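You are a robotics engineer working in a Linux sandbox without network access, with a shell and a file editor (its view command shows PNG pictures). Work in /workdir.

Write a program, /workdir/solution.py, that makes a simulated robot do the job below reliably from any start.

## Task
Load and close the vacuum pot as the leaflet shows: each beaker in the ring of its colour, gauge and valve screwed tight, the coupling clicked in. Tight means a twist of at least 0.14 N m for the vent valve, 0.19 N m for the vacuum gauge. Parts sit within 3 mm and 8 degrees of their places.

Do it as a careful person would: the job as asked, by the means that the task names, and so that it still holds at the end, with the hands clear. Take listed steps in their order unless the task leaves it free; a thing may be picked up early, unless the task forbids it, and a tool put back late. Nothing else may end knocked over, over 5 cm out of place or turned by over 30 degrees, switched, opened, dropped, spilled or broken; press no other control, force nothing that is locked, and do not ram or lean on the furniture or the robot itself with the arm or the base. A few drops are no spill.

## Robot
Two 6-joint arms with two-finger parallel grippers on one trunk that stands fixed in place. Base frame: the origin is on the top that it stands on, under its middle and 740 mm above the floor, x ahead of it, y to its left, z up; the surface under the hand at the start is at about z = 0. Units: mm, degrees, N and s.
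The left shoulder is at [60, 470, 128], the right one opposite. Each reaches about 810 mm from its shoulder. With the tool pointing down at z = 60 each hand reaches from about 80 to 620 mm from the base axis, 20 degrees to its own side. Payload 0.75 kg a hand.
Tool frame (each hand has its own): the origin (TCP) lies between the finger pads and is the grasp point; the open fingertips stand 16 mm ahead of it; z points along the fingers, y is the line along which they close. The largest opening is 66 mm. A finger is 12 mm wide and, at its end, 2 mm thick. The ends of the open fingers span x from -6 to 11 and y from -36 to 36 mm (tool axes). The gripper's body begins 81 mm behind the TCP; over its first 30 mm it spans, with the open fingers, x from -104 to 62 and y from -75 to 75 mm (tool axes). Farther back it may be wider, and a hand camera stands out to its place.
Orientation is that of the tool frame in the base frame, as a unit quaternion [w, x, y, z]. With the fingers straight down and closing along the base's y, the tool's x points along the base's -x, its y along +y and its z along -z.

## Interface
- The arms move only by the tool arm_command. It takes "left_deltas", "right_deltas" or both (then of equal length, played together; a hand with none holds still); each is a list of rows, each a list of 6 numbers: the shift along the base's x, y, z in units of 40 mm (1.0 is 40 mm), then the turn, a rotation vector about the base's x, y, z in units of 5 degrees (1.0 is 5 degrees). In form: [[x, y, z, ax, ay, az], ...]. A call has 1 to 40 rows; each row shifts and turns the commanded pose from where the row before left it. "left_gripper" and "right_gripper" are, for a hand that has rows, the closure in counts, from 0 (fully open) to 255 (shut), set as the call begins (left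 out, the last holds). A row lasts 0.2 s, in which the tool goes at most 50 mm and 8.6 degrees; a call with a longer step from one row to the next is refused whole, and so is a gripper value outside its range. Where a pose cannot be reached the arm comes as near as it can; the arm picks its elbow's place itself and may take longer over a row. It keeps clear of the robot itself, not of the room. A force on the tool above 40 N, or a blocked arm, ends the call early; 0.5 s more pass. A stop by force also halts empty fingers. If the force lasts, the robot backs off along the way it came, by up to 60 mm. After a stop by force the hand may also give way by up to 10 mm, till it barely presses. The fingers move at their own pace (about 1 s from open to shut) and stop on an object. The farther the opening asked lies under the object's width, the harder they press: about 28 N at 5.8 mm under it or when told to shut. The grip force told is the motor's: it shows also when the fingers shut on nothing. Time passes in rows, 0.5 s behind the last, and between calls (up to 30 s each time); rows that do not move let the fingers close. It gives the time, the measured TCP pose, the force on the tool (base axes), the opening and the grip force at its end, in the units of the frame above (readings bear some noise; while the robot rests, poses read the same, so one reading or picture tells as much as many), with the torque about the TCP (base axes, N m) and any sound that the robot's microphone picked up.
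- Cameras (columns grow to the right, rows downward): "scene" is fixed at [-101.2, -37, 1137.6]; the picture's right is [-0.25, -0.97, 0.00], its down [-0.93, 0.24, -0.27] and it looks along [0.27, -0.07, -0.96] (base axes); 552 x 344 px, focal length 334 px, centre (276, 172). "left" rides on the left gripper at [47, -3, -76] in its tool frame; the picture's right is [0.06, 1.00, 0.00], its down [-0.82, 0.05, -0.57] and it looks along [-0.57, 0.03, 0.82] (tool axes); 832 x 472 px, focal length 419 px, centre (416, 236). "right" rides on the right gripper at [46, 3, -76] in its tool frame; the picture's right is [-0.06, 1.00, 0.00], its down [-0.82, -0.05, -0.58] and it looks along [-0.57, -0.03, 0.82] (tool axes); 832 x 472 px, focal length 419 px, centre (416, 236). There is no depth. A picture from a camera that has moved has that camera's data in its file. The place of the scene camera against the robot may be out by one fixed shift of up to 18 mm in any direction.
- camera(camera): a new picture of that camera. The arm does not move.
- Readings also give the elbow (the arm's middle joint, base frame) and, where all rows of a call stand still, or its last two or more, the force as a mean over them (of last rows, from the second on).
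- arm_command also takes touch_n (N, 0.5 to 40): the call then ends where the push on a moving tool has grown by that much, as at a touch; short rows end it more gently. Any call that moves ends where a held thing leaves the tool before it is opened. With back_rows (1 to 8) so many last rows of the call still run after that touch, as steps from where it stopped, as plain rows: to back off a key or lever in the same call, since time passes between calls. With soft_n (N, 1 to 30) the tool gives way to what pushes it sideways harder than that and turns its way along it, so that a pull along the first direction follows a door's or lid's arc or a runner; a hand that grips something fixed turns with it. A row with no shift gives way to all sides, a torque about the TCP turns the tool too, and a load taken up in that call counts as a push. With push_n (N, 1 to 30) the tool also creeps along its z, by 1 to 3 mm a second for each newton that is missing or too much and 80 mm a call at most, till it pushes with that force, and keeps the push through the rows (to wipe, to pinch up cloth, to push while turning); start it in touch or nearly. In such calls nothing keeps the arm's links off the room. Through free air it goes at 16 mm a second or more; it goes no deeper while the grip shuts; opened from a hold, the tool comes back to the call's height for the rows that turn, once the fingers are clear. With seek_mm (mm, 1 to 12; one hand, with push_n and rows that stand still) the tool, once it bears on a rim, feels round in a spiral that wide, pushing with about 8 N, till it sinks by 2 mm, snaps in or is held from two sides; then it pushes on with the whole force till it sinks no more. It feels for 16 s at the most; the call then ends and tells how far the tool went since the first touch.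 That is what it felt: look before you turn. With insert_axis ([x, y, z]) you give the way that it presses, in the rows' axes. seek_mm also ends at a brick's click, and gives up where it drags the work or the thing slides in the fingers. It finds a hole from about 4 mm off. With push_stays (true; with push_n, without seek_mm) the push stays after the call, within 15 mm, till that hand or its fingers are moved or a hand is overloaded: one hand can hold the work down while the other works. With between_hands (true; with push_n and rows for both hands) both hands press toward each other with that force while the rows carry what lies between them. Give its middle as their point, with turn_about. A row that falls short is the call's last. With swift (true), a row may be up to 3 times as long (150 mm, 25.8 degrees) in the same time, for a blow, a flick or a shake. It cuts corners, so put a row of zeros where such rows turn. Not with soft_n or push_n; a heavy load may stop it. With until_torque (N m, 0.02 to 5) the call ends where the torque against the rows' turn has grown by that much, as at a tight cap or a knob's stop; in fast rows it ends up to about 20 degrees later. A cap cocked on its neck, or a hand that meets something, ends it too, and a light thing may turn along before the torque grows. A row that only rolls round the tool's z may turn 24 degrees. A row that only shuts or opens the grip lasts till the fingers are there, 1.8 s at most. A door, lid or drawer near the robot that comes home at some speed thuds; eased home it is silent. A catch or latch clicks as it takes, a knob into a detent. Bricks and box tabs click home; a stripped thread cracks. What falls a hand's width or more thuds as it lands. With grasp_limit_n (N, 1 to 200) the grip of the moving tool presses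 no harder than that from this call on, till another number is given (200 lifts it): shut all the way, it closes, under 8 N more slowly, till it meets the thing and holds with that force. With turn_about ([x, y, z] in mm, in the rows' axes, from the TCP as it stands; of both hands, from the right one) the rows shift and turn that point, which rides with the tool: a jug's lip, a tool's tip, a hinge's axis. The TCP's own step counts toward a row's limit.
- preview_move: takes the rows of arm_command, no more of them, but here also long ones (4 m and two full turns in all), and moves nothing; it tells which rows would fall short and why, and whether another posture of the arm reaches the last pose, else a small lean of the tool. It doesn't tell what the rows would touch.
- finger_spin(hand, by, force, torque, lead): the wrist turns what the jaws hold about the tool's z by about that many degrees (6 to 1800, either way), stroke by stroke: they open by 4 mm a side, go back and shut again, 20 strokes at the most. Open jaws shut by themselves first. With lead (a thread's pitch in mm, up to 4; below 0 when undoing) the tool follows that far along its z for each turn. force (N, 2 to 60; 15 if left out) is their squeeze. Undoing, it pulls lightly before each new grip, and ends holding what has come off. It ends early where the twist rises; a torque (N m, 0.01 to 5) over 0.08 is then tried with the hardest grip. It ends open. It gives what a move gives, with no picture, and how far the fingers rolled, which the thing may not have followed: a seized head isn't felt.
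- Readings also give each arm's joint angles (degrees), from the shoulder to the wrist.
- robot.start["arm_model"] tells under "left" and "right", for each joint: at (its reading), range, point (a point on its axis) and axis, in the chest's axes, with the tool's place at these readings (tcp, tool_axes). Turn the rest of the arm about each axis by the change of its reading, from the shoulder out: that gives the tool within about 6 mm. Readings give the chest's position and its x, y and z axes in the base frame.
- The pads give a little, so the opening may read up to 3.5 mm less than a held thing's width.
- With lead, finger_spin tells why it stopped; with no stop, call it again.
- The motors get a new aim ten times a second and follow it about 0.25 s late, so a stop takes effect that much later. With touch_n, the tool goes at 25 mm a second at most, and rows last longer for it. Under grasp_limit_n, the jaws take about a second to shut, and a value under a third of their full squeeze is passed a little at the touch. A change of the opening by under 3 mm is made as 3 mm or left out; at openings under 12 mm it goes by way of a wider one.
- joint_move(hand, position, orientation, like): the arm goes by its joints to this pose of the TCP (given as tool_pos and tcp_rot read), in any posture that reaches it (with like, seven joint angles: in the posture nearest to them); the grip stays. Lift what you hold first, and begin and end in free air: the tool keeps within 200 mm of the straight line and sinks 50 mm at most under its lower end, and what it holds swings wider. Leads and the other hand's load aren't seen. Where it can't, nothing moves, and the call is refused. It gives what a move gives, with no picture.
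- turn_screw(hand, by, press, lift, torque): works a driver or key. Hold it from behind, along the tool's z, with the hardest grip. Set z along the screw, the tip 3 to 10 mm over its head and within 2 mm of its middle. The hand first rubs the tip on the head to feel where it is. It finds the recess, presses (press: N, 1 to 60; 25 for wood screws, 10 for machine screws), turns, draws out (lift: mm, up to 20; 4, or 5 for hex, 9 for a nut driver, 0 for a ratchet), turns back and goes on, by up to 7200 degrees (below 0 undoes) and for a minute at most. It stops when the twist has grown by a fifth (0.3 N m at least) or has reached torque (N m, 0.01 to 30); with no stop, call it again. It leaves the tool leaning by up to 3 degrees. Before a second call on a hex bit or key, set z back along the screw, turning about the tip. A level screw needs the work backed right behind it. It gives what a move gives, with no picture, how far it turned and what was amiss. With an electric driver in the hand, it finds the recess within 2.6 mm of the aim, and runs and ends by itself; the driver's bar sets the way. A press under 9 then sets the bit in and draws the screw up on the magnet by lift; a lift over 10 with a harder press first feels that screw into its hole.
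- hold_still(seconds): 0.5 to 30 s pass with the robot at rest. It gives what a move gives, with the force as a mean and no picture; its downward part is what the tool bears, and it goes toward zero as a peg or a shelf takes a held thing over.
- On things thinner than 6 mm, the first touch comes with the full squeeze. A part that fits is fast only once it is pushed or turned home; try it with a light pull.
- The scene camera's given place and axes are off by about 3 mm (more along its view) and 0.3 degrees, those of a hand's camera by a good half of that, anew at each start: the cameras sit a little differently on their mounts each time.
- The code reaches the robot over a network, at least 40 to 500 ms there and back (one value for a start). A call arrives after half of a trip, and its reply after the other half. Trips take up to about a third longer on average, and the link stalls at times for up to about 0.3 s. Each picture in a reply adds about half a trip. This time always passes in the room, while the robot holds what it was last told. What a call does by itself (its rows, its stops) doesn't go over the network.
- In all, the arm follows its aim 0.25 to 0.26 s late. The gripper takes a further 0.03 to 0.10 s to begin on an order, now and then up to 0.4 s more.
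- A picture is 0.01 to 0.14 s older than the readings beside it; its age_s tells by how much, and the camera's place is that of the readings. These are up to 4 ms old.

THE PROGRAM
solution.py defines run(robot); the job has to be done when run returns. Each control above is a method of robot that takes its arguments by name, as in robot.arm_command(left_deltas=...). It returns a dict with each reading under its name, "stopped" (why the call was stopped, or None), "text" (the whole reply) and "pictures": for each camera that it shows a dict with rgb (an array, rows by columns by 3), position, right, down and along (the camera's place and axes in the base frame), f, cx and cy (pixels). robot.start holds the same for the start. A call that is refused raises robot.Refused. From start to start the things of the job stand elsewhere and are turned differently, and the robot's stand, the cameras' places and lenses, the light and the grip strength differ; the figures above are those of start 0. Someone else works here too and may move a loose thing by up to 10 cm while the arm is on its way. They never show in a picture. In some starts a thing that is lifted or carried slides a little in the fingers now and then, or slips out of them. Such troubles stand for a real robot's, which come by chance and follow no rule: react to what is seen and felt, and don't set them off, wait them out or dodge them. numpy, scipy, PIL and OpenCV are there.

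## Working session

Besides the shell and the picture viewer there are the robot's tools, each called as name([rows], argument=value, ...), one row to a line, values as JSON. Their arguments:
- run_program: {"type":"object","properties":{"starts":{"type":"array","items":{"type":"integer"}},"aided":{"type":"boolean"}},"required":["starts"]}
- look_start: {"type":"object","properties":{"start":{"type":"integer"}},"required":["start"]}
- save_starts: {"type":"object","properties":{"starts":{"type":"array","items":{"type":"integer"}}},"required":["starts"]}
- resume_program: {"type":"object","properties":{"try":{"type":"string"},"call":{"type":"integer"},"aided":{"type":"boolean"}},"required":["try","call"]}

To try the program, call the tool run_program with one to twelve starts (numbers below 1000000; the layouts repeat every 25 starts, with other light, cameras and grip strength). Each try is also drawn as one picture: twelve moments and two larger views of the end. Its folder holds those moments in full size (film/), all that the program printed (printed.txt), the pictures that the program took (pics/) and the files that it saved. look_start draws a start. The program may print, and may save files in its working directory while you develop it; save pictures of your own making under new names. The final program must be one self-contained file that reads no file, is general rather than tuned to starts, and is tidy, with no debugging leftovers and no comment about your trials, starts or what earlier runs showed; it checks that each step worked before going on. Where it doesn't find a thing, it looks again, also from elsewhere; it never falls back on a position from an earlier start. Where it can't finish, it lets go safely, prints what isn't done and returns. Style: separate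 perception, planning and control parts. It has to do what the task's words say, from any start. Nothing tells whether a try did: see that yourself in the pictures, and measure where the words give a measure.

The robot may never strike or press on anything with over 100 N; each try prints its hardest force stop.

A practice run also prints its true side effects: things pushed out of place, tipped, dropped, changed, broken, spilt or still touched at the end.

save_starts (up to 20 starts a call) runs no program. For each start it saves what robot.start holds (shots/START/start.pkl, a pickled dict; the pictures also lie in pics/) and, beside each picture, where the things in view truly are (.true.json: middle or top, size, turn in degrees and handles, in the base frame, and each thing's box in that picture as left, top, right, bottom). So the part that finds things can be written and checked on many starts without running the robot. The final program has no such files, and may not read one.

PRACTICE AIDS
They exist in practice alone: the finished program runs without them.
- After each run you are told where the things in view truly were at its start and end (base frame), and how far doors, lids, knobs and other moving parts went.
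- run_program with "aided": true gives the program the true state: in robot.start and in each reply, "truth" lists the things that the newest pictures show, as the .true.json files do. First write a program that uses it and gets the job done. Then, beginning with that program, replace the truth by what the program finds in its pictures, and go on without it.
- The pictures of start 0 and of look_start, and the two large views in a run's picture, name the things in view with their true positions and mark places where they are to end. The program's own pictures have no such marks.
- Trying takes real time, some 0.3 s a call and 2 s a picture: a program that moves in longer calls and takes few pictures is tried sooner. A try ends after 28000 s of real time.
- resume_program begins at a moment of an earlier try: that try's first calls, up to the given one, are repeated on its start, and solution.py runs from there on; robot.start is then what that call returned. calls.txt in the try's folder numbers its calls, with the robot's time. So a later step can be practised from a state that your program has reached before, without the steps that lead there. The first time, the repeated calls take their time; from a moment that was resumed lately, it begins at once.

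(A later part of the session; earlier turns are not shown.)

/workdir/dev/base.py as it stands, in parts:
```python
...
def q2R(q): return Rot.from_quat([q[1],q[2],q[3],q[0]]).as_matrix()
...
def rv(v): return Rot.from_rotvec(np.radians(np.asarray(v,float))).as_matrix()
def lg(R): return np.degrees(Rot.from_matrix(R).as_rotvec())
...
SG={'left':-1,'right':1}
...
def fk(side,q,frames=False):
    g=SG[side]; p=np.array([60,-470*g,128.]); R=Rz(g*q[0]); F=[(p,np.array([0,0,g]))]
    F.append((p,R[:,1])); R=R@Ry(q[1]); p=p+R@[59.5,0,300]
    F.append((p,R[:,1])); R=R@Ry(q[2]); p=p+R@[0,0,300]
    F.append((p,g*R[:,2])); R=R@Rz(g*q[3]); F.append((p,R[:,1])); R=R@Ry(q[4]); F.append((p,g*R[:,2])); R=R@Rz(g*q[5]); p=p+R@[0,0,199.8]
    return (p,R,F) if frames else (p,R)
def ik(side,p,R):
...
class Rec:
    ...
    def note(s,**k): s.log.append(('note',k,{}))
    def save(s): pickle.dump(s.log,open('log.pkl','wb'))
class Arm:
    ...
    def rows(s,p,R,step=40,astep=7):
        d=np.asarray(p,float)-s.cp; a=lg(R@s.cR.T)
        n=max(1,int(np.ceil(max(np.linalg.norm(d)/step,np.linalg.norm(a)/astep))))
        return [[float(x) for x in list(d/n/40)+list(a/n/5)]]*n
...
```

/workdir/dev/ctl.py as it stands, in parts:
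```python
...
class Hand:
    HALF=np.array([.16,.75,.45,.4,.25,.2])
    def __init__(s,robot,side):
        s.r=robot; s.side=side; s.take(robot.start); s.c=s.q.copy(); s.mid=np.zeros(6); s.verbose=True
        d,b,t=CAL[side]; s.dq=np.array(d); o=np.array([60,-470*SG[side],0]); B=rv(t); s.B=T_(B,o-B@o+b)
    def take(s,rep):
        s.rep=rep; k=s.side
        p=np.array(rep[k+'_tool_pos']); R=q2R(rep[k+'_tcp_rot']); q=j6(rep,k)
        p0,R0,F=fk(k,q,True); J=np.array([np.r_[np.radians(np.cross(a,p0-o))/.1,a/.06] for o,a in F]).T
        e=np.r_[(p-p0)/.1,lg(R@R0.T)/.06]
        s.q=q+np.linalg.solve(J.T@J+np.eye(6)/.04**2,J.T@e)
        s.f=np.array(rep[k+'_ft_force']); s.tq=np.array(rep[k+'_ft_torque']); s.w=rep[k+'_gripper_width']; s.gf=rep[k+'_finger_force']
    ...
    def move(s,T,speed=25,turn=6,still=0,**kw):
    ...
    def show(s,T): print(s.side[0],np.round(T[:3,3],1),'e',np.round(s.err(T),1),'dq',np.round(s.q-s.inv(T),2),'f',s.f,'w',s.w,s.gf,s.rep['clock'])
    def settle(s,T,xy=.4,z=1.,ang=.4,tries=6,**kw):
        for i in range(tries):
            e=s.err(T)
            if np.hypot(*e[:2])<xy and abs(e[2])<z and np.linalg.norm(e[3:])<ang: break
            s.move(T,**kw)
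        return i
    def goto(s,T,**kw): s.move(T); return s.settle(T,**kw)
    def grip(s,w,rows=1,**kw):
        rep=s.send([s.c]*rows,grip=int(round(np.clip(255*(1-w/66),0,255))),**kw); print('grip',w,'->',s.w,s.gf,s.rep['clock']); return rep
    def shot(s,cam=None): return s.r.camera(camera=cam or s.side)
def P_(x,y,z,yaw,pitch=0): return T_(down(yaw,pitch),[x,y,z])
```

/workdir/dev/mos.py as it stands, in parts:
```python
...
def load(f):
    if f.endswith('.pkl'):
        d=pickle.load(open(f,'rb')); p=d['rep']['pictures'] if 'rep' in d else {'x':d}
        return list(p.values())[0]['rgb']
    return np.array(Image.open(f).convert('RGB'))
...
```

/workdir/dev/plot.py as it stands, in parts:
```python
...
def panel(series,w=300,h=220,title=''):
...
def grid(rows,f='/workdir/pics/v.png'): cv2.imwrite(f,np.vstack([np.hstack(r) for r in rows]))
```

```bash
cd /workdir/runs/006_start12; cut -c1-118 printed.txt | sed 's/  */ /g' | head -75
```

```text
l [400. 480. 130.] e [-1.4 0.7 -1.2 0. 0.1 -0.4] dq [-0.07 -0.08 0.36 -0.1 -0.14 -0.48] f [ 1.8 -0.7 3.9] w 66.
grip 66 -> 66.0 0.0 2.6
grip 50 -> 50.0 0.1 4.2
grip 36 -> 36.0 0.0 5.7
grip 22 -> 21.9 0.1 7.2
grip 10 -> 10.0 0.1 8.8
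grip 0 -> 0.0 26.1 10.2
grip 66 -> 66.0 0.0 12.3
l [250. 350. 200.] e [ 0.3 1.8 1.7 -0. 0.3 0.3] dq [-0.59 -0.01 -0.32 0.17 0.56 -0.26] f [ 7. -3.7 -2.1] w 66.
--
l [190. -20. 150.] e [-3.7 -1.5 -6.3 -0. -0.5 0.1] dq [ 0.62 0.08 1.08 -0.44 -1.27 0.76] f [-3. 17.7 -4.7] w 66.
l [190. -20. 150.] e [-1.5 -1. -0.3 -0.1 0.5 -0.1] dq [-0.03 0.21 -0.29 0.55 0.14 -0.12] f [-1.7 5.2 -5.1] w 66.
l [190. -20. 150.] e [ 2.3 0.5 -2.5 0.3 -0.3 -0. ] dq [-0.13 0.21 0.14 -0.33 -0.15 -0.14] f [ 3.9 -16.6 3.9] w 
l [190. -20. 150.] e [-1. -0.1 0.2 0.2 0.5 0.1] dq [-0.07 0.21 -0.38 0.48 0.46 0.05] f [-0.1 0.2 -5.1] w 66.
l [190. -20. 150.] e [ 0.9 1.2 -1.6 0.2 -0.6 -0.1] dq [ 0.13 -0.17 0.6 -0.66 -0.36 0.04] f [ 6.5 -20.6 3.3] w 
l [190. -20. 150.] e [-1.5 0.2 0.7 -0.3 0.6 -0. ] dq [-0.1 -0.26 0.3 0.67 -0.17 -0.14] f [-3.7 10.6 -5.8] w 66.
l [190. -20. 150.] e [ 1.8 0. 4.7 -0.2 -0.7 0.4] dq [ 0.05 -0.21 -0.54 -0.63 0.4 0.45] f [-1.8 14.7 -5. ] w 66.
l [190. -20. 145.] e [-1.6 -0. 0.9 -0.2 0.2 -0.1] dq [ 0.07 -0.26 0.28 0.26 -0.21 -0.06] f [ 0.4 -3.1 5.1] w 66.
l [190. -20. 140.] e [ 2.2 -0. -1.1 0. 0.1 0.1] dq [-0.27 0.21 -0.13 0.06 -0.02 -0.14] f [ 0.7 -2.3 4.5] w 66.
l [190. -20. 135.] e [ 0.2 -0.1 -1.5 0.2 -0.3 -0.1] dq [ 0.12 0.15 0.04 -0.35 -0.09 0.06] f [ 4.5 -14.7 3. ] w 
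l [190. -20. 130.] e [-1.9 -0.5 -0.4 0. 0.4 -0. ] dq [ 0.08 0.1 -0.09 0.37 0.09 0.03] f [ 3.9 -17.8 2.4] w 
l [190. -20. 130.] e [ 1.4 0.6 -0.1 0.2 -0.3 -0. ] dq [-0.03 0.01 0. -0.34 0.08 -0.05] f [ 2.8 -11.8 -0.1] w 
l [190. -20. 130.] e [-1.9 -0.5 -0.5 -0.1 0.4 -0.1] dq [ 0.05 0.01 0.07 0.44 -0.09 -0.05] f [ 4.6 -19.6 2.6] w 
l [190. -20. 130.] e [ 0.7 0.4 0.8 0. -0.1 0.2] dq [-0.03 -0.06 -0.06 -0.14 0.13 0.16] f [-0.4 -1.4 -6.9] w 66.
l [190. -20. 130.] e [-0.2 0.3 -0.7 -0. 0.1 -0. ] dq [-0.04 -0.06 0.23 0.15 -0.17 -0.07] f [-2.1 9.3 -2.5] w 66.
l [190. -20. 180.] e [ 0.9 -0.5 1.7 -0.3 -0.4 -0.1] dq [ 0.05 -0.18 -0.01 -0.35 -0.24 -0.04] f [-3.2 15.7 -6.6] w 66.
--
l [220. 0. 130.] e [-2.3 -1.2 -6.1 1.2 0.2 -0.1] dq [ 0.36 1.21 -0.85 -0.17 0.84 0.25] f [ 6. -18.7 2.1] w 
l [220. 0. 130.] e [ 1.1 0.3 0.1 0.2 -0.1 0. ] dq [-0.08 0.1 -0.18 -0.13 0.2 -0.06] f [ 5.5 -19.2 1.5] w 
l [220. 0. 130.] e [-0.1 -0.2 0.1 -0. 0.3 0. ] dq [-0.09 0.07 -0.13 0.27 0.12 -0.08] f [ 6.7 -19.2 2.1] w 
l [220. 0. 125.] e [ 1.1 1. -1. 0.2 -0.6 0.1] dq [ 0.1 -0.07 0.31 -0.65 -0.19 0.24] f [ 4.6 -9.9 2.6] w 66.
l [220. 0. 120.] e [-1.3 -0.3 2.8 -0.3 0.4 0.1] dq [-0.03 -0.25 -0.12 0.46 0.2 0.05] f [ 1.3 -5.9 4.3] w 66.
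l [220. 0. 115.] e [ 2.2 -0.2 3.2 -0.4 -0.6 -0.1] dq [-0.05 -0.38 0.03 -0.46 -0.25 -0.11] f [ 0.1 -2.4 4.4] w 66.
l [220. 0. 110.] e [-1.4 -0.8 -1.4 0.1 0.5 0.3] dq [-0.01 0.28 -0.19 0.46 0.12 0.18] f [ 0.4 -1.7 4.7] w 66.
l [220. 0. 110.] e [ 0.1 0.8 -4. 0.5 0. -0.4] dq [ 0.02 0.32 0.23 -0.15 -0.11 -0.34] f [ 4.7 -14.6 1.1] w 
l [220. 0. 110.] e [-1.3 -0.5 -0.8 0.2 0.1 0.1] dq [ 0.15 0.25 -0.28 0.03 0.29 0.25] f [ 0.9 -1.3 -5.5] w 66.
l [220. 0. 110.] e [-1.5 0.4 -2.6 0.1 0.3 0.1] dq [ 0.04 0.1 0.33 0.27 -0.2 0.07] f [ 5. -19.1 0.9] w 
l [220. 0. 110.] e [ 1.1 0.8 -0.2 0.1 -0.4 -0.2] dq [ 0.02 -0.12 0.24 -0.44 -0.16 -0.11] f [ 1. -0.8 -6.5] w 66.
l [220. 0. 110.] e [-1.6 -1.8 3.3 -0.6 0.5 0.3] dq [-0.02 -0.14 -0.4 0.66 0.15 0.16] f [-3.8 9.7 -3.3] w 66.
l [220. 0. 110.] e [ 1.4 1.6 -1. 0.3 -0.4 -0.1] dq [-0.04 -0.08 0.32 -0.44 -0.1 -0.02] f [ 0.5 -4.6 4. ] w 66.
l [220. 0. 160.] e [-1. -2.5 -3.2 0.2 0.4 -0.3] dq [ 0.08 0.76 -0.65 0.27 0.19 -0.24] f [ 1. -0.1 -6.3] w 66.
--
l [170. 250. 130.] e [ 0.9 2.3 7.5 -1.4 -0.7 -0.1] dq [-0.4 -1.9 0.12 -0.02 0.26 -0.46] f [ 2.8 -10.3 1.7] w 
l [170. 250. 130.] e [-1.1 0. 0.3 -0.2 -0. -0. ] dq [ 0.19 -0.21 0.12 0.07 -0.05 0.14] f [-3.1 8.4 -1.7] w 66.
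l [170. 250. 130.] e [ 0.2 -0.8 -0.2 0.2 0.2 -0.1] dq [ 0. 0.37 -0.28 0.05 0.19 -0.15] f [-4.3 7.8 -4.1] w 66.
l [170. 250. 130.] e [-0.2 0.9 -0.8 0.1 -0.1 0.2] dq [ 0.04 -0.11 0.26 -0.12 -0.13 0.23] f [ 3.3 -9.7 1.6] w 66.
l [170. 250. 130.] e [-1.3 -0.8 0.1 -0.4 0.4 0.3] dq [-0.05 -0.09 0.06 0.53 -0.13 0.04] f [-3.7 7.4 -3.5] w 66.
l [170. 250. 130.] e [ 0.8 -0.1 -0.2 0.2 -0.1 -0.6] dq [-0.04 0.19 -0.13 -0.14 0.08 -0.55] f [-3.3 7.6 -4.6] w 66.
l [170. 250. 130.] e [-1.5 -0.6 -0.6 0.1 0.4 0.3] dq [ 0.1 0.21 -0.06 0.37 0.11 0.25] f [ 4.2 -10.1 1.2] w 
l [170. 250. 125.] e [ 1.3 2.8 -0.1 0.5 -0.3 -0.1] dq [-0.17 -0.17 0.16 -0.5 0.33 -0.06] f [ 0.3 -2.8 4. ] w 66.
l [170. 250. 120.] e [-1. -0.5 0.5 -0.4 0.3 0.4] dq [-0.06 -0.18 0.06 0.42 -0.1 0.17] f [1.5 0.7 5.3] w 66.0 0
l [170. 250. 115.] e [ 1.1 -0. 0.2 -0.2 -0.3 -0.3] dq [-0.08 -0.1 0.06 -0.21 -0.22 -0.26] f [-0.2 -0.2 5.4] w 66.
l [170. 250. 110.] e [-1.6 -1. -1. 0.1 0.1 0.1] dq [ 0.36 0.23 0.01 0.09 -0.1 0.44] f [0.4 0.7 6. ] w 66.0 0
l [170. 250. 110.] e [ 0.6 2.8 -0.5 0.7 -0.1 -0.3] dq [-0.06 -0.02 0.12 -0.47 0.48 -0.14] f [ 2.2 -8.3 -2.2] w 66.
l [170. 250. 110.] e [ 0.3 -2.7 2.2 -0.7 0. 0.2] dq [-0.06 -0.15 -0.32 0.35 -0.2 -0.02] f [ 1.7 -1.8 -5.5] w 66.
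l [170. 250. 110.] e [-0.4 0.4 -0.9 0.3 -0.2 -0.4] dq [ 0.27 0.12 0.08 -0.31 0. 0.03] f [0.5 0.1 4.2] w 66.0 0
l [170. 250. 110.] e [-1.7 0.4 -0.1 -0.2 0.4 0.3] dq [-0. -0.22 0.21 0.44 -0.01 0.12] f [ 0.3 -2.8 -4.6] w 66.
l [170. 250. 110.] e [ 2.1 1. 0.1 0.1 -0.4 0. ] dq [-0.2 -0.03 0.02 -0.47 -0.03 0.03] f [-3.1 7.1 -0.9] w 66.
l [170. 250. 110.] e [-0.7 -0.8 -0.1 -0.2 0.3 0.2] dq [-0.07 0.07 -0.04 0.4 -0.07 -0.06] f [-3.2 6.5 -1.7] w 66.
l [170. 250. 160.] e [ 1.1 -0.6 -0. 0.2 -0.2 -0.1] dq [-0.02 0.25 -0.21 -0.21 0.03 -0.05] f [ 1.4 -2.3 -6. ] w 66.
--
l [ 60. 200. 130.] e [-1.6 -1.2 0.7 -0.1 0.3 0.7] dq [ 0.13 0.14 -0.28 0.27 0.07 0.71] f [ 0.4 8.4 -1.1] w 66.
l [ 60. 200. 130.] e [ 1.9 0.6 -1.2 0. -0.5 -0.5] dq [-0. -0.02 0.28 -0.59 -0.23 -0.3 ] f [ -0.7 -11.4 1. ] w 
l [ 60. 200. 130.] e [-0.8 0.4 0.3 -0.2 0.6 0.1] dq [-0.27 -0.22 0.14 0.66 -0.11 -0.4 ] f [-0.9 -2. -7.6] w 66.
l [ 60. 200. 130.] e [ 2.6 -0.7 1. -0.1 -0.6 0.2] dq [-0.13 -0.05 -0.16 -0.61 0.07 0.3 ] f [ 1. 8.8 -3.3] w 66.
l [ 60. 200. 130.] e [-1.5 -0. -0.2 -0.1 0.4 0.1] dq [ 0.07 -0.03 0.06 0.37 -0.12 0.01] f [0.1 0.1 6. ] w 66.0 0
l [ 60. 200. 130.] e [ 1.3 -0.7 0.1 0. -0.4 -0.3] dq [-0. 0.14 -0.16 -0.4 0.06 -0.21] f [-0.3 9. -2.8] w 66.
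l [ 60. 200. 130.] e [-1.8 -0.3 -0.1 0.1 0.6 0.4] dq [-0.04 0.16 -0.12 0.6 0.1 0.12] f [-2. -9.9 0.8] w 66.
l [ 60. 200. 125.] e [ 2.3 2.4 -1.8 0.2 -0.4 -0.4] dq [-0.18 -0.21 0.57 -0.44 -0.17 -0.38] f [-0.1 -2.7 5.4] w 66.
l [ 60. 200. 120.] e [-1.4 1.3 0.9 0. 0.2 0.1] dq [ 0.18 -0.31 0.13 0.18 0.18 0.18] f [1.8 0.7 5.3] w 66.0 0
l [ 60. 200. 115.] e [ 2.1 -0.4 0.2 -0.1 -0.2 -0.2] dq [-0.29 -0.01 -0.03 -0.23 -0.07 -0.37] f [-0.5 -0.2 6.6] w 66.
l [ 60. 200. 110.] e [-1.6 -0.8 -0.7 -0.1 0.6 0.4] dq [-0.08 0.18 -0.03 0.61 -0.22 0.09] f [ 0.6 -0.9 5.3] w 66.
l [ 60. 200. 110.] e [ 1.3 0.5 -0.2 0.2 -0.5 -0.4] dq [ 0.06 0.05 -0.01 -0.5 0.17 -0.11] f [ 0. -11.4 -2.3] w 
l [ 60. 200. 110.] e [-0.8 0.2 -0.3 0. 0.2 0.3] dq [ 0.05 0. 0.06 0.17 -0.06 0.3 ] f [ 1. -8.2 -0.1] w 66.
l [ 60. 200. 110.] e [ 1.8 -0.4 0.9 -0.2 -0.4 -0.1] dq [-0.1 -0.14 -0.04 -0.42 -0.02 -0. ] f [-0.3 -2.2 -7.8] w 66.
```

```bash
cd /workdir
cat > dev/an8.py <<'EOF'
import sys; sys.path.insert(0,'/workdir/dev')
from base import *; from plot import *
log=pickle.load(open(sys.argv[1],'rb')); rows=[]
for side in('left','right'):
    N=[k for n,k,r in log if n=='note' and k.get('side')==side and 'qt' in k]
    c=np.array([k['c'] for k in N]); q=np.array([k['q'] for k in N]); dq=np.diff(q,axis=0); lag=(c-q)[1:]
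    small=np.abs(dq).max(1)<3
    rows.append([panel([(np.clip(dq[small,j],-1.5,1.5),lag[small,j])],w=280,h=250,title=side+' lag vs dq %d'%j) for j in range(6)])
    t=np.arange(len(lag))
    rows.append([panel([(t[dq[:,j]>.1],lag[dq[:,j]>.1,j]),(t[dq[:,j]<-.1],lag[dq[:,j]<-.1,j]),(t[abs(dq[:,j])<.1],lag[abs(dq[:,j])<.1,j])],w=280,h=250) for j in range(6)])
grid(rows)
EOF
python3 dev/an8.py runs/006_start12/log.pkl
```

```text
(no output)
```

View /workdir/pics/v.png

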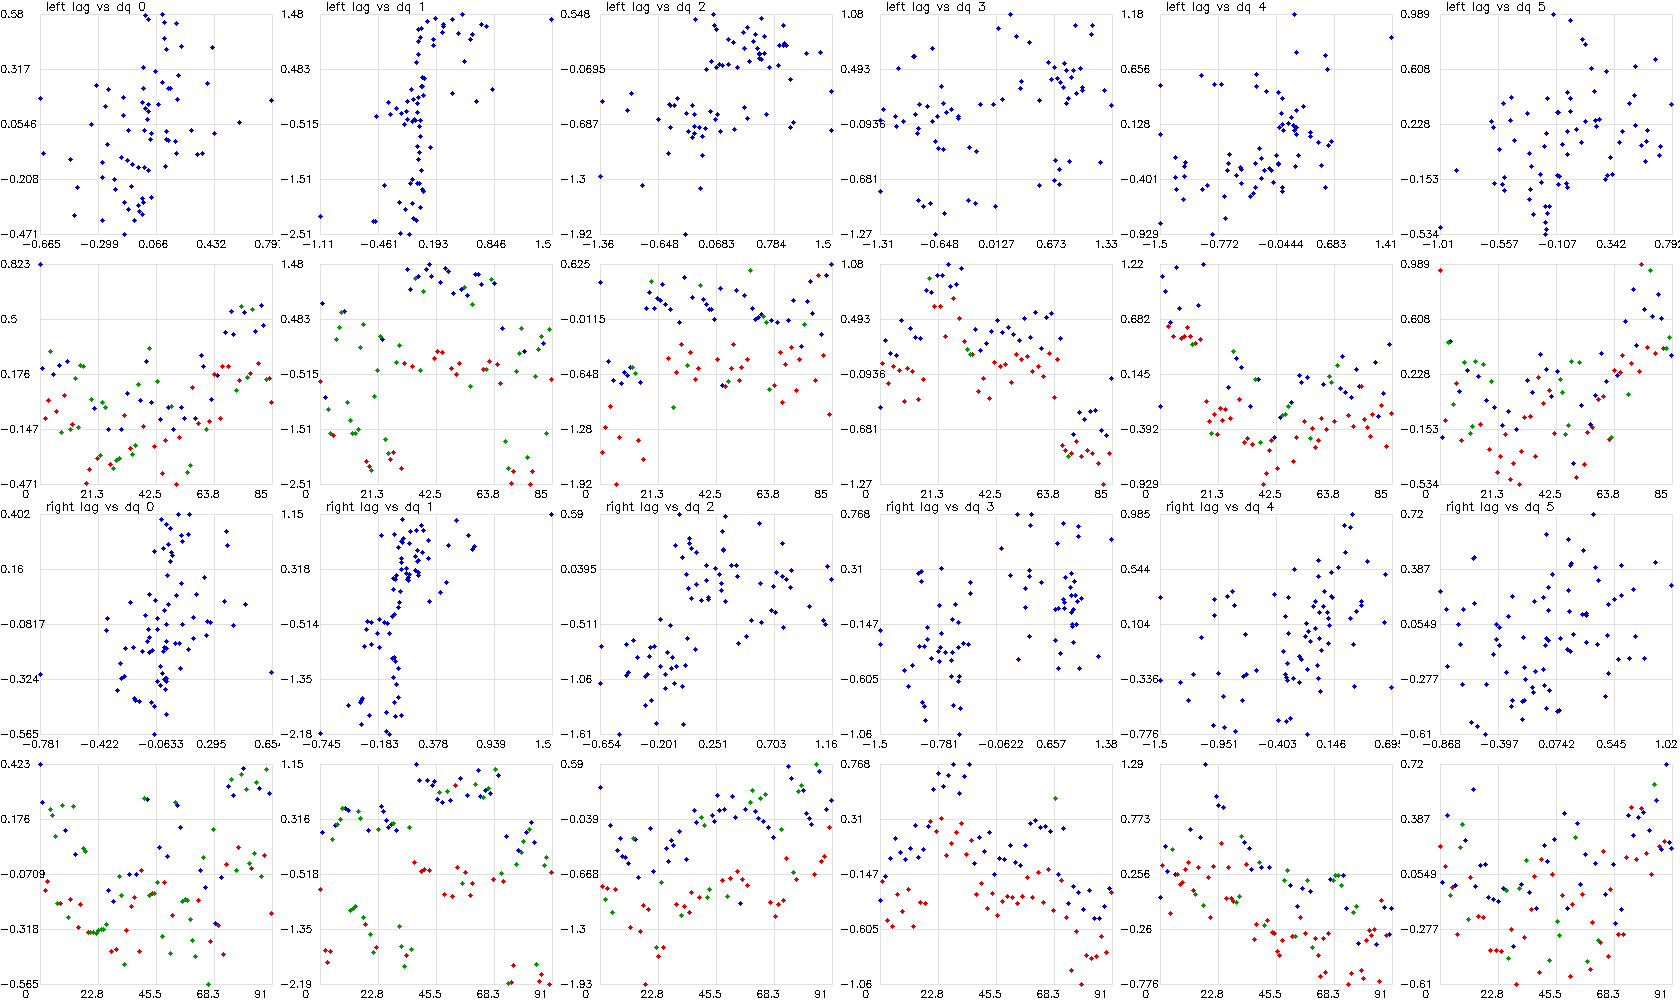

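```bash
cd /workdir; cat > dev/an9.py <<'EOF'
import sys; sys.path.insert(0,'/workdir/dev')
from base import *
log=pickle.load(open(sys.argv[1],'rb'))
for side in('left','right'):
  for mode in (None,1,2,3):
    p=np.array(log[0][2][side+'_tool_pos']); R=q2R(log[0][2][side+'_tcp_rot']); c=[];q=[]
    for n,k,r in log:
        if n=='arm_command' and side+'_deltas' in k:
            for row in k[side+'_deltas']:
                row=np.array(row) if mode is None else np.round(row,mode)
                p=p+row[:3]*40; R=rv(row[3:]*5)@R
        if n=='note' and k.get('side')==side and 'qt' in k: c.append(ik(side,p,R)); q.append(k['q'])
    c=np.array(c);q=np.array(q); dq=np.diff(q,axis=0); dl=np.diff(c-q,axis=0); small=np.abs(dq).max(1)<3; out=[]
    for j in range(6):
        s=np.sign(dq[:,j])*(abs(dq[:,j])>.1); m=small[1:]&small[:-1]&(s[1:]!=0)&(s[:-1]!=0)
        A=np.c_[(s[1:]-s[:-1])[m],(dq[1:,j]-dq[:-1,j])[m]]; x=np.linalg.lstsq(A,dl[1:,j][m],rcond=None)[0]; out.append((x[0],x[1],np.std(dl[1:,j][m]-A@x)))
    print(side,mode,*[np.round(o,2) for o in np.array(out).T])
EOF
python3 dev/an9.py runs/006_start12/log.pkl
```

```text
left None [0.15 0.66 0.34 0.35 0.24 0.16] [-0.17  0.14 -0.06 -0.18 -0.17 -0.13] [0.14 0.15 0.38 0.17 0.17 0.22]
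left 1 [0.15 0.76 0.51 0.34 0.37 0.25] [-0.28 -0.14 -0.17 -0.16 -0.41 -0.32] [0.26 0.33 0.87 0.22 0.54 0.34]
left 2 [0.15 0.66 0.33 0.35 0.23 0.16] [-0.17  0.12 -0.04 -0.18 -0.15 -0.12] [0.15 0.17 0.38 0.18 0.17 0.22]
left 3 [0.14 0.66 0.34 0.35 0.24 0.16] [-0.17  0.14 -0.07 -0.18 -0.17 -0.13] [0.14 0.15 0.38 0.17 0.17 0.22]
right None [0.17 0.67 0.46 0.36 0.2  0.2 ] [-0.19  0.02 -0.19 -0.19 -0.07 -0.21] [0.12 0.37 0.17 0.14 0.24 0.25]
right 1 [0.13 0.69 0.46 0.36 0.28 0.23] [ 0.07 -0.05 -0.34 -0.2  -0.25 -0.2 ] [0.18 0.54 0.48 0.2  0.43 0.35]
right 2 [0.18 0.66 0.45 0.36 0.2  0.19] [-0.22  0.03 -0.17 -0.19 -0.07 -0.2 ] [0.1  0.36 0.18 0.14 0.25 0.24]
right 3 [0.17 0.68 0.46 0.36 0.2  0.2 ] [-0.19  0.02 -0.19 -0.18 -0.07 -0.21] [0.12 0.37 0.17 0.14 0.25 0.25]
```

```bash
cd /workdir; cat > dev/e4.py <<'EOF'
def run(robot):
    robot=Rec(robot); L=Hand(robot,'left'); R=Hand(robot,'right'); L.verbose=R.verbose=False
    try:
        for A in (L,R):
            g=SG[A.side]; A.move(P_(250,-350*g,200,50*g)); A.move(P_(190,-130*g,130,70*g))
        for j,st in ((0,.1),(2,.15),(3,.1),(4,.1),(1,.3),(5,.1)):
            for d in [1]*7+[-1]*8+[1]*5+[0]*2:
                a={}
                for A,prof in ((L,[1,1,1]),(R,[.33,.67,1])):
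                    rows=[]; p,Q=fk(A.side,A.c)
                    for t in prof:
                        p2,Q2=fk(A.side,A.c+np.eye(6)[j]*d*st*t); rows.append([float(x) for x in np.r_[(p2-p)/40,lg(Q2@Q.T)/5]]); p,Q=p2,Q2
                    A.c=A.c+np.eye(6)[j]*d*st; a[A.side+'_deltas']=rows
                rep=robot.arm_command(**a)
                for A in (L,R): A.take(rep); robot.note(side=A.side,c=A.c.copy(),q=A.q.copy(),j=j)
    finally: robot.save()
EOF
cat dev/base.py dev/ctl.py dev/e4.py > solution.py
cat > dev/an10.py <<'EOF'
import sys; sys.path.insert(0,'/workdir/dev')
from base import *; from plot import *
log=pickle.load(open(sys.argv[1],'rb')); rows=[]
for side in('left','right'):
    N=[k for n,k,r in log if n=='note' and k.get('side')==side and 'j' in k]
    c=np.array([k['c'] for k in N]); q=np.array([k['q'] for k in N]); J=np.array([k['j'] for k in N]); t=np.arange(len(J))
    rows.append([panel([(t[J==j],c[J==j,j],1),(t[J==j],q[J==j,j],1)],w=280,h=230,title=side+' %d'%j) for j in range(6)])
    rows.append([panel([(t,(q-c)[:,j],1)],w=280,h=200,title='q-c') for j in range(6)])
grid(rows)
EOF
```

```text
(no output)
```

run_program(starts=[12])

```text
start 12: the program ran to its end; ended at 193 s after 136 calls; force stops 0; side effects: none; picture: runs/007_start12/film.png
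truly, at the start (base frame, mm): vacuum pot middle [180.0, -20.0, 37.0], turned -90.0 degrees; beaker carrier middle [72.0, 187.0, 37.0], turned -90.0 degrees; red resin beaker middle [236.0, -311.0, 34.0], turned -90.0 degrees; red resin beaker middle [236.0, -239.0, 34.0], turned -90.0 degrees; grey resin beaker middle [164.0, -239.0, 34.0], turned -90.0 degrees; white resin beaker middle [164.0, -311.0, 34.0], turned -90.0 degrees; sealing ring middle [200.0, -275.0, 14.0], turned -90.0 degrees; acrylic lid middle [210.0, 305.0, 30.0], turned -90.0 degrees; vacuum gauge middle [35.0, -265.0, 36.0], turned -90.0 degrees; vent valve middle [35.0, -190.0, 36.0], turned -90.0 degrees; hose coupling middle [35.0, -340.0, 37.0], turned -90.0 degrees; beaker board middle [150.0, -275.0, 13.0], turned -90.0 degrees; vacuum lid board middle [150.0, 255.0, 4.0], turned -90.0 degrees
truly, at the end (base frame, mm): vacuum pot middle [180.0, -20.0, 37.0], turned -90.0 degrees; beaker carrier middle [72.0, 187.0, 37.0], turned -90.0 degrees; red resin beaker middle [236.0, -239.0, 34.0], turned -90.0 degrees; grey resin beaker middle [164.0, -239.0, 34.0], turned -90.0 degrees; white resin beaker middle [164.0, -311.0, 34.0], turned -90.0 degrees; sealing ring middle [200.0, -275.0, 14.0], turned -90.0 degrees; acrylic lid middle [210.0, 305.0, 30.0], turned -90.0 degrees; vacuum gauge middle [35.0, -265.0, 36.0], turned -90.0 degrees; vent valve middle [35.0, -190.0, 36.0], turned -90.0 degrees; hose coupling middle [35.0, -340.0, 37.0], turned -90.0 degrees; vacuum lid board middle [150.0, 255.0, 4.0], turned -90.0 degrees; beaker board middle [150.0, -275.0, 13.0], turned -90.0 degrees; vacuum pot leaflet middle [430.0, -40.0, 133.0], turned -89.0 degrees
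```

```bash
cd /workdir; python3 dev/an10.py $(ls -d runs/* | tail -1)/log.pkl
```

```text
(no output)
```

View /workdir/pics/v.png

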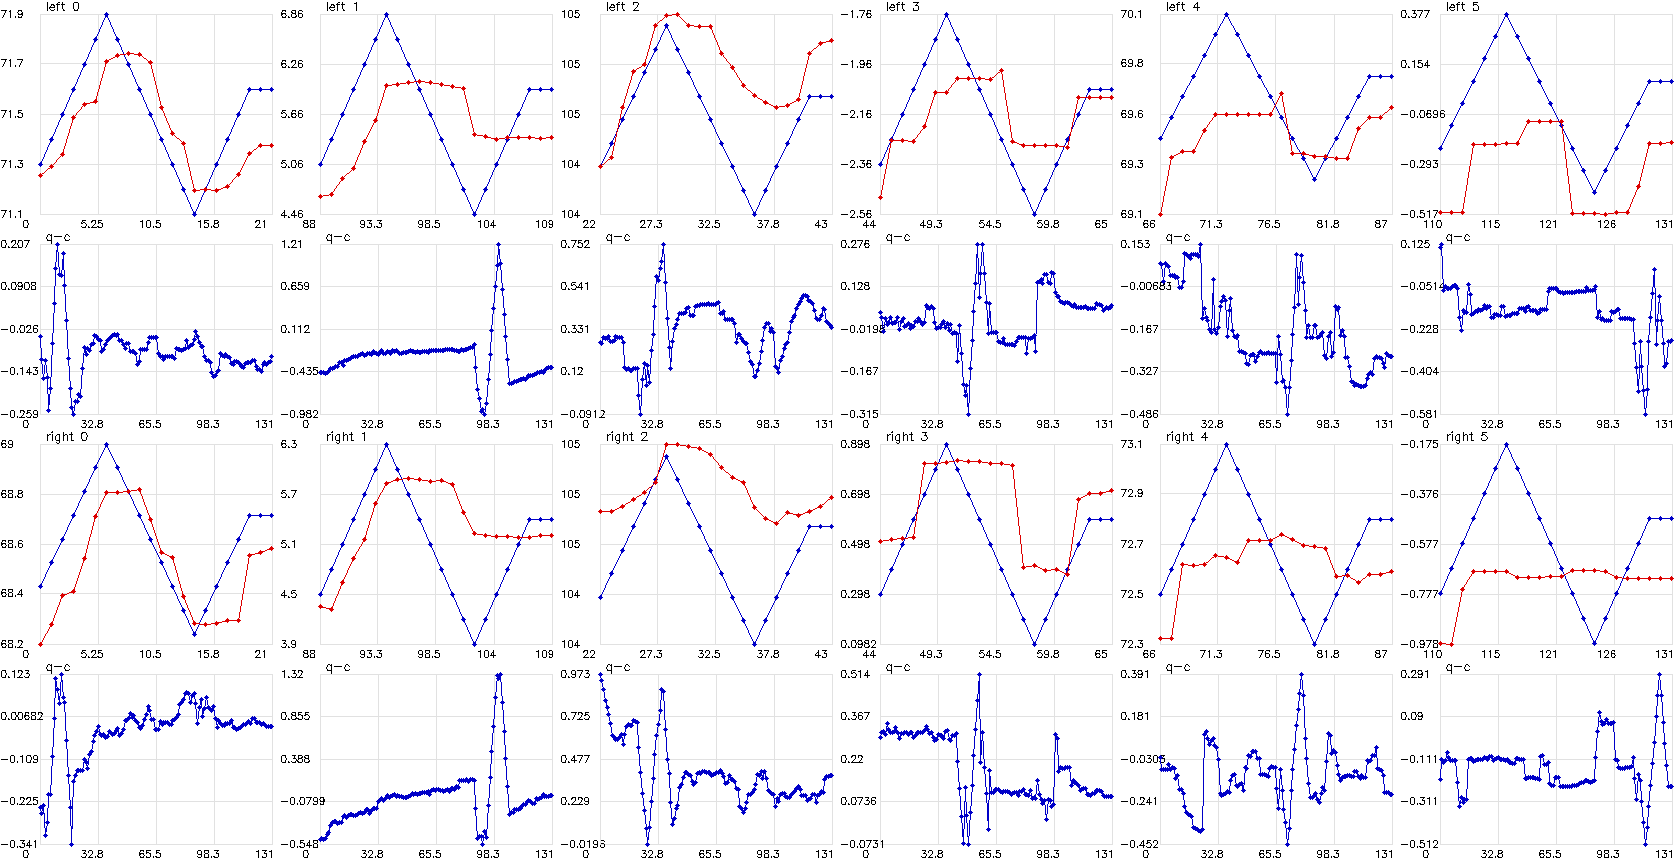

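```bash
cd /workdir
sed -i 's/HALF=np.array(\[.16,.75,.45,.4,.25,.2\])/HALF=np.array([.12,.7,.25,.13,.12,.1])/; s/def settle(s,T,xy=.4,z=1.,ang=.4,tries=6/def settle(s,T,xy=.6,z=1.5,ang=.6,tries=8/' dev/ctl.py
cat >> dev/ctl.py <<'EOF'
def truth(robot,*names):
    rep=robot.camera(camera='scene')
    for t in rep['truth']:
        if any(n in t['name'] for n in names): print('  TRUE',t['name'],t['centre'],t['size'],t['yaw'],t['tilt'],t['foot_top_z'],{k:v for k,v in t.items() if k not in('name','centre','size','yaw','tilt','foot_top_z')} or '')
def extra(rep): return [l for l in rep['text'].split('\n') if not l.startswith(('left','right','chest','clock'))]
def descend(A,x,y,z0,z1,yaw,step=5):
    for z in np.linspace(z0,z1,int(np.ceil((z0-z1)/step))+1)[1:]:
        rep=A.move(P_(x,y,z,yaw))
        if extra(rep): print(extra(rep))
def quiet(A,T,**kw):
    A.verbose=False; n=A.goto(T,**kw); A.verbose=True; print(n,end=' '); A.show(T)
EOF
cat > dev/e5.py <<'EOF'
def run(robot):
    robot=Rec(robot); L=Hand(robot,'left'); R=Hand(robot,'right')
    def both(n): robot.note(target=n); L.shot(); R.shot()
    try:
        R.move(P_(250,-300,250,50)); R.move(P_(180,-150,130,90))
        L.move(P_(250,330,200,-50)); L.grip(40); quiet(L,P_(72,187,90,-100)); descend(L,72,187,90,54,-100,12); L.settle(P_(72,187,54,-100))
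        L.grip(0,4); L.show(P_(72,187,54,-100)); L.move(P_(72,187,150,-100)); truth(robot,'carrier')
        quiet(L,P_(180,-20,130,-100)); both('carrier'); descend(L,180,-20,130,100,-100,10); L.settle(P_(180,-20,100,-100)); both('carrier'); descend(L,180,-20,100,50,-100,8)
        L.grip(36,3); truth(robot,'carrier','pot'); L.move(P_(180,-20,150,-100)); L.move(P_(180,130,130,-90)); L.grip(66)
        for (bx,by),(a,b) in [((236,-239),(1,1)),((164,-239),(1,-1)),((164,-311),(-1,1)),((236,-311),(-1,-1))]:
            y0=45 if (bx-200)*(by+275)>0 else -45; y1=45 if a*b>0 else 135
            R.grip(54); quiet(R,P_(bx,by,100,y0)); descend(R,bx,by,100,56,y0,15); R.settle(P_(bx,by,56,y0))
            R.grip(0,5,grasp_limit_n=15); R.move(P_(bx,by,150,y0)); x,y=180+30.4*a,-20+30.4*b
            R.move(P_(x,y,150,y1)); quiet(R,P_(x,y,82,y1)); both('beaker'); descend(R,x,y,82,58,y1,6); R.grip(50,3); R.move(P_(x,y,130,y1)); truth(robot,'beaker')
        R.grip(30); quiet(R,P_(287,-275,60,90)); descend(R,287,-275,60,28,90,10); R.settle(P_(287,-275,28,90),z=.6); R.grip(0,4,grasp_limit_n=200); R.move(P_(287,-275,130,90)); truth(robot,'ring')
        quiet(R,P_(267,-20,120,90)); both('ring'); truth(robot,'ring'); descend(R,267,-20,120,90,90,5); both('ring'); R.grip(20,3); R.move(P_(267,-20,150,90)); truth(robot,'ring','pot'); both('ring')
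        R.move(P_(180,-170,130,90)); R.grip(66)
    finally: robot.save()
EOF
cat dev/base.py dev/ctl.py dev/e5.py > solution.py
```

```text
(no output)
```

run_program(starts=[12], aided=true)

```text
start 12: the program ran to its end; ended at 354 s after 247 calls; force stops 29, the hardest at 63 N; side effects: vp coupling is still touched; picture: runs/008_start12/film.png
truly, at the start (base frame, mm): vacuum pot middle [180.0, -20.0, 37.0], turned -90.0 degrees; beaker carrier middle [72.0, 187.0, 37.0], turned -90.0 degrees; red resin beaker middle [236.0, -311.0, 34.0], turned -90.0 degrees; red resin beaker middle [236.0, -239.0, 34.0], turned -90.0 degrees; grey resin beaker middle [164.0, -239.0, 34.0], turned -90.0 degrees; white resin beaker middle [164.0, -311.0, 34.0], turned -90.0 degrees; sealing ring middle [200.0, -275.0, 14.0], turned -90.0 degrees; acrylic lid middle [210.0, 305.0, 30.0], turned -90.0 degrees; vacuum gauge middle [35.0, -265.0, 36.0], turned -90.0 degrees; vent valve middle [35.0, -190.0, 36.0], turned -90.0 degrees; hose coupling middle [35.0, -340.0, 37.0], turned -90.0 degrees; beaker board middle [150.0, -275.0, 13.0], turned -90.0 degrees; vacuum lid board middle [150.0, 255.0, 4.0], turned -90.0 degrees
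truly, at the end (base frame, mm): vacuum pot middle [185.0, -77.0, 37.0], turned -91.0 degrees; beaker carrier middle [182.0, -77.0, 37.0], turned -90.0 degrees; red resin beaker middle [169.0, -353.0, 34.0], turned -105.0 degrees; red resin beaker middle [182.0, -126.0, 35.0], turned 136.0 degrees; grey resin beaker middle [134.0, -341.0, 34.0], turned -106.0 degrees; white resin beaker middle [99.0, -349.0, 34.0], turned -91.0 degrees; sealing ring middle [131.0, -406.0, 14.0], turned -120.0 degrees; acrylic lid middle [210.0, 305.0, 30.0], turned -90.0 degrees; vacuum gauge middle [-16.0, -341.0, 36.0], turned -117.0 degrees; vent valve middle [17.0, -274.0, 36.0], turned -117.0 degrees; hose coupling middle [-50.0, -408.0, 37.0], turned 22.0 degrees; vacuum lid board middle [150.0, 255.0, 4.0], turned -90.0 degrees; vacuum pot leaflet middle [430.0, -40.0, 133.0], turned -89.0 degrees; beaker board middle [82.0, -402.0, 13.0], turned -117.0 degrees
.5 32.4 334.9
  TRUE sealing ring [131.0, -406.0, 14.0] [184.0, 184.0, 12.0] -120.0 0 [8.0, 20.0] 
r [267. -20. 115.] e [ 9.4 -2.3  7.9  0.5 -1.1 -0.6] dq [-0.76 -0.51 -0.65 -0.83  0.23 -0.07] f [17.3 -0.6 18.9] w 14.5 32.9 336.9
['stops so far: 27, the hardest at 63 N']
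STOP stopped in row 1 (right hand): the force on the tool passed its limit at 40 N (the readings are from after the stop); the commanded pose is now the measured one
r [267. -20. 110.] e [14.5 -2.9  9.1  1.  -1.5  0.4] dq [-1.29 -0.64 -0.67 -0.9  -0.22 -1.57] f [ 1.5 -3.6 -2.2] w 14.1 32.9 338.2
['stops so far: 28, the hardest at 63 N', 'stopped in row 1 (right hand): the force on the tool passed its limit at 40 N (the readings are from after the stop); the commanded pose is now the measured one']
r [267. -20. 105.] e [18.  -4.9 11.5  1.  -2.2  0. ] dq [-1.52 -1.02 -0.48 -1.51 -0.34 -1.3 ] f [14.3 -0.7 14.8] w 14.1 32.8 339.4
['stops so far: 28, the hardest at 63 N']
r [267. -20. 100.] e [18.1 -6.  16.2  1.  -2.3 -0.8] dq [-1.54 -1.46 -0.65 -1.63  0.2  -0.5 ] f [23.6 -3.4 25.6] w 14.3 33.7 340.7
['stops so far: 28, the hardest at 63 N']
STOP stopped in row 2 (right hand): the force on the tool passed its limit at 40 N (the readings are from after the stop); the commanded pose is now the measured one
r [267. -20.  95.] e [20.6 -7.9 19.1  0.7 -2.4  0.7] dq [-1.8  -1.55 -1.06 -1.85  0.91 -2.19] f [ 2.9 -1.2 -1.9] w 14.3 32.9 341.8
['stops so far: 29, the hardest at 63 N', 'stopped in row 2 (right hand): the force on the tool passed its limit at 40 N (the readings are from after the stop); the commanded pose is now the measured one']
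r [267. -20.  90.] e [ 27.1 -10.6  18.5   0.8  -3.4  -0.5] dq [-2.29 -1.85 -0.43 -2.72  0.02 -1.28] f [20.3 -3.1 19. ] w 15.6 33.0 342.9
['stops so far: 29, the hardest at 63 N']
grip 20 -> 23.5 31.5 345.4
r [267. -20. 150.] e [-29.1  10.2 -26.6  -2.2   3.7   0.3] dq [2.53 2.68 0.7  2.57 0.05 2.  ] f [ -3.3 -13.9 -16.1] w 21.4 11.3 347.4
  TRUE vacuum pot [176.0, -45.0, 62.0] [186.0, 186.0, 74.0] -69.0 19 [-12.0, 136.0] 
  TRUE sealing ring [131.0, -406.0, 14.0] [184.0, 184.0, 12.0] -120.0 0 [8.0, 20.0] 
  TRUE vacuum pot leaflet [430.0, -40.0, 133.0] [420.0, 193.0, 265.0] -89.0 0 [0.0, 265.0] 
STOP stopped in row 5 (right hand): the held thing left the tool; the commanded pose is now the measured one
r [ 180. -170.  130.] e [50.  93.1  1.5 -0.8  0.3 -1.9] dq [ -1.28  19.52 -25.99  -0.05   7.37   0.69] f [ 0.1 -5.3 -6.7] w 20.4 1.0 350.9
grip 66 -> 65.6 0.0 353.5
```

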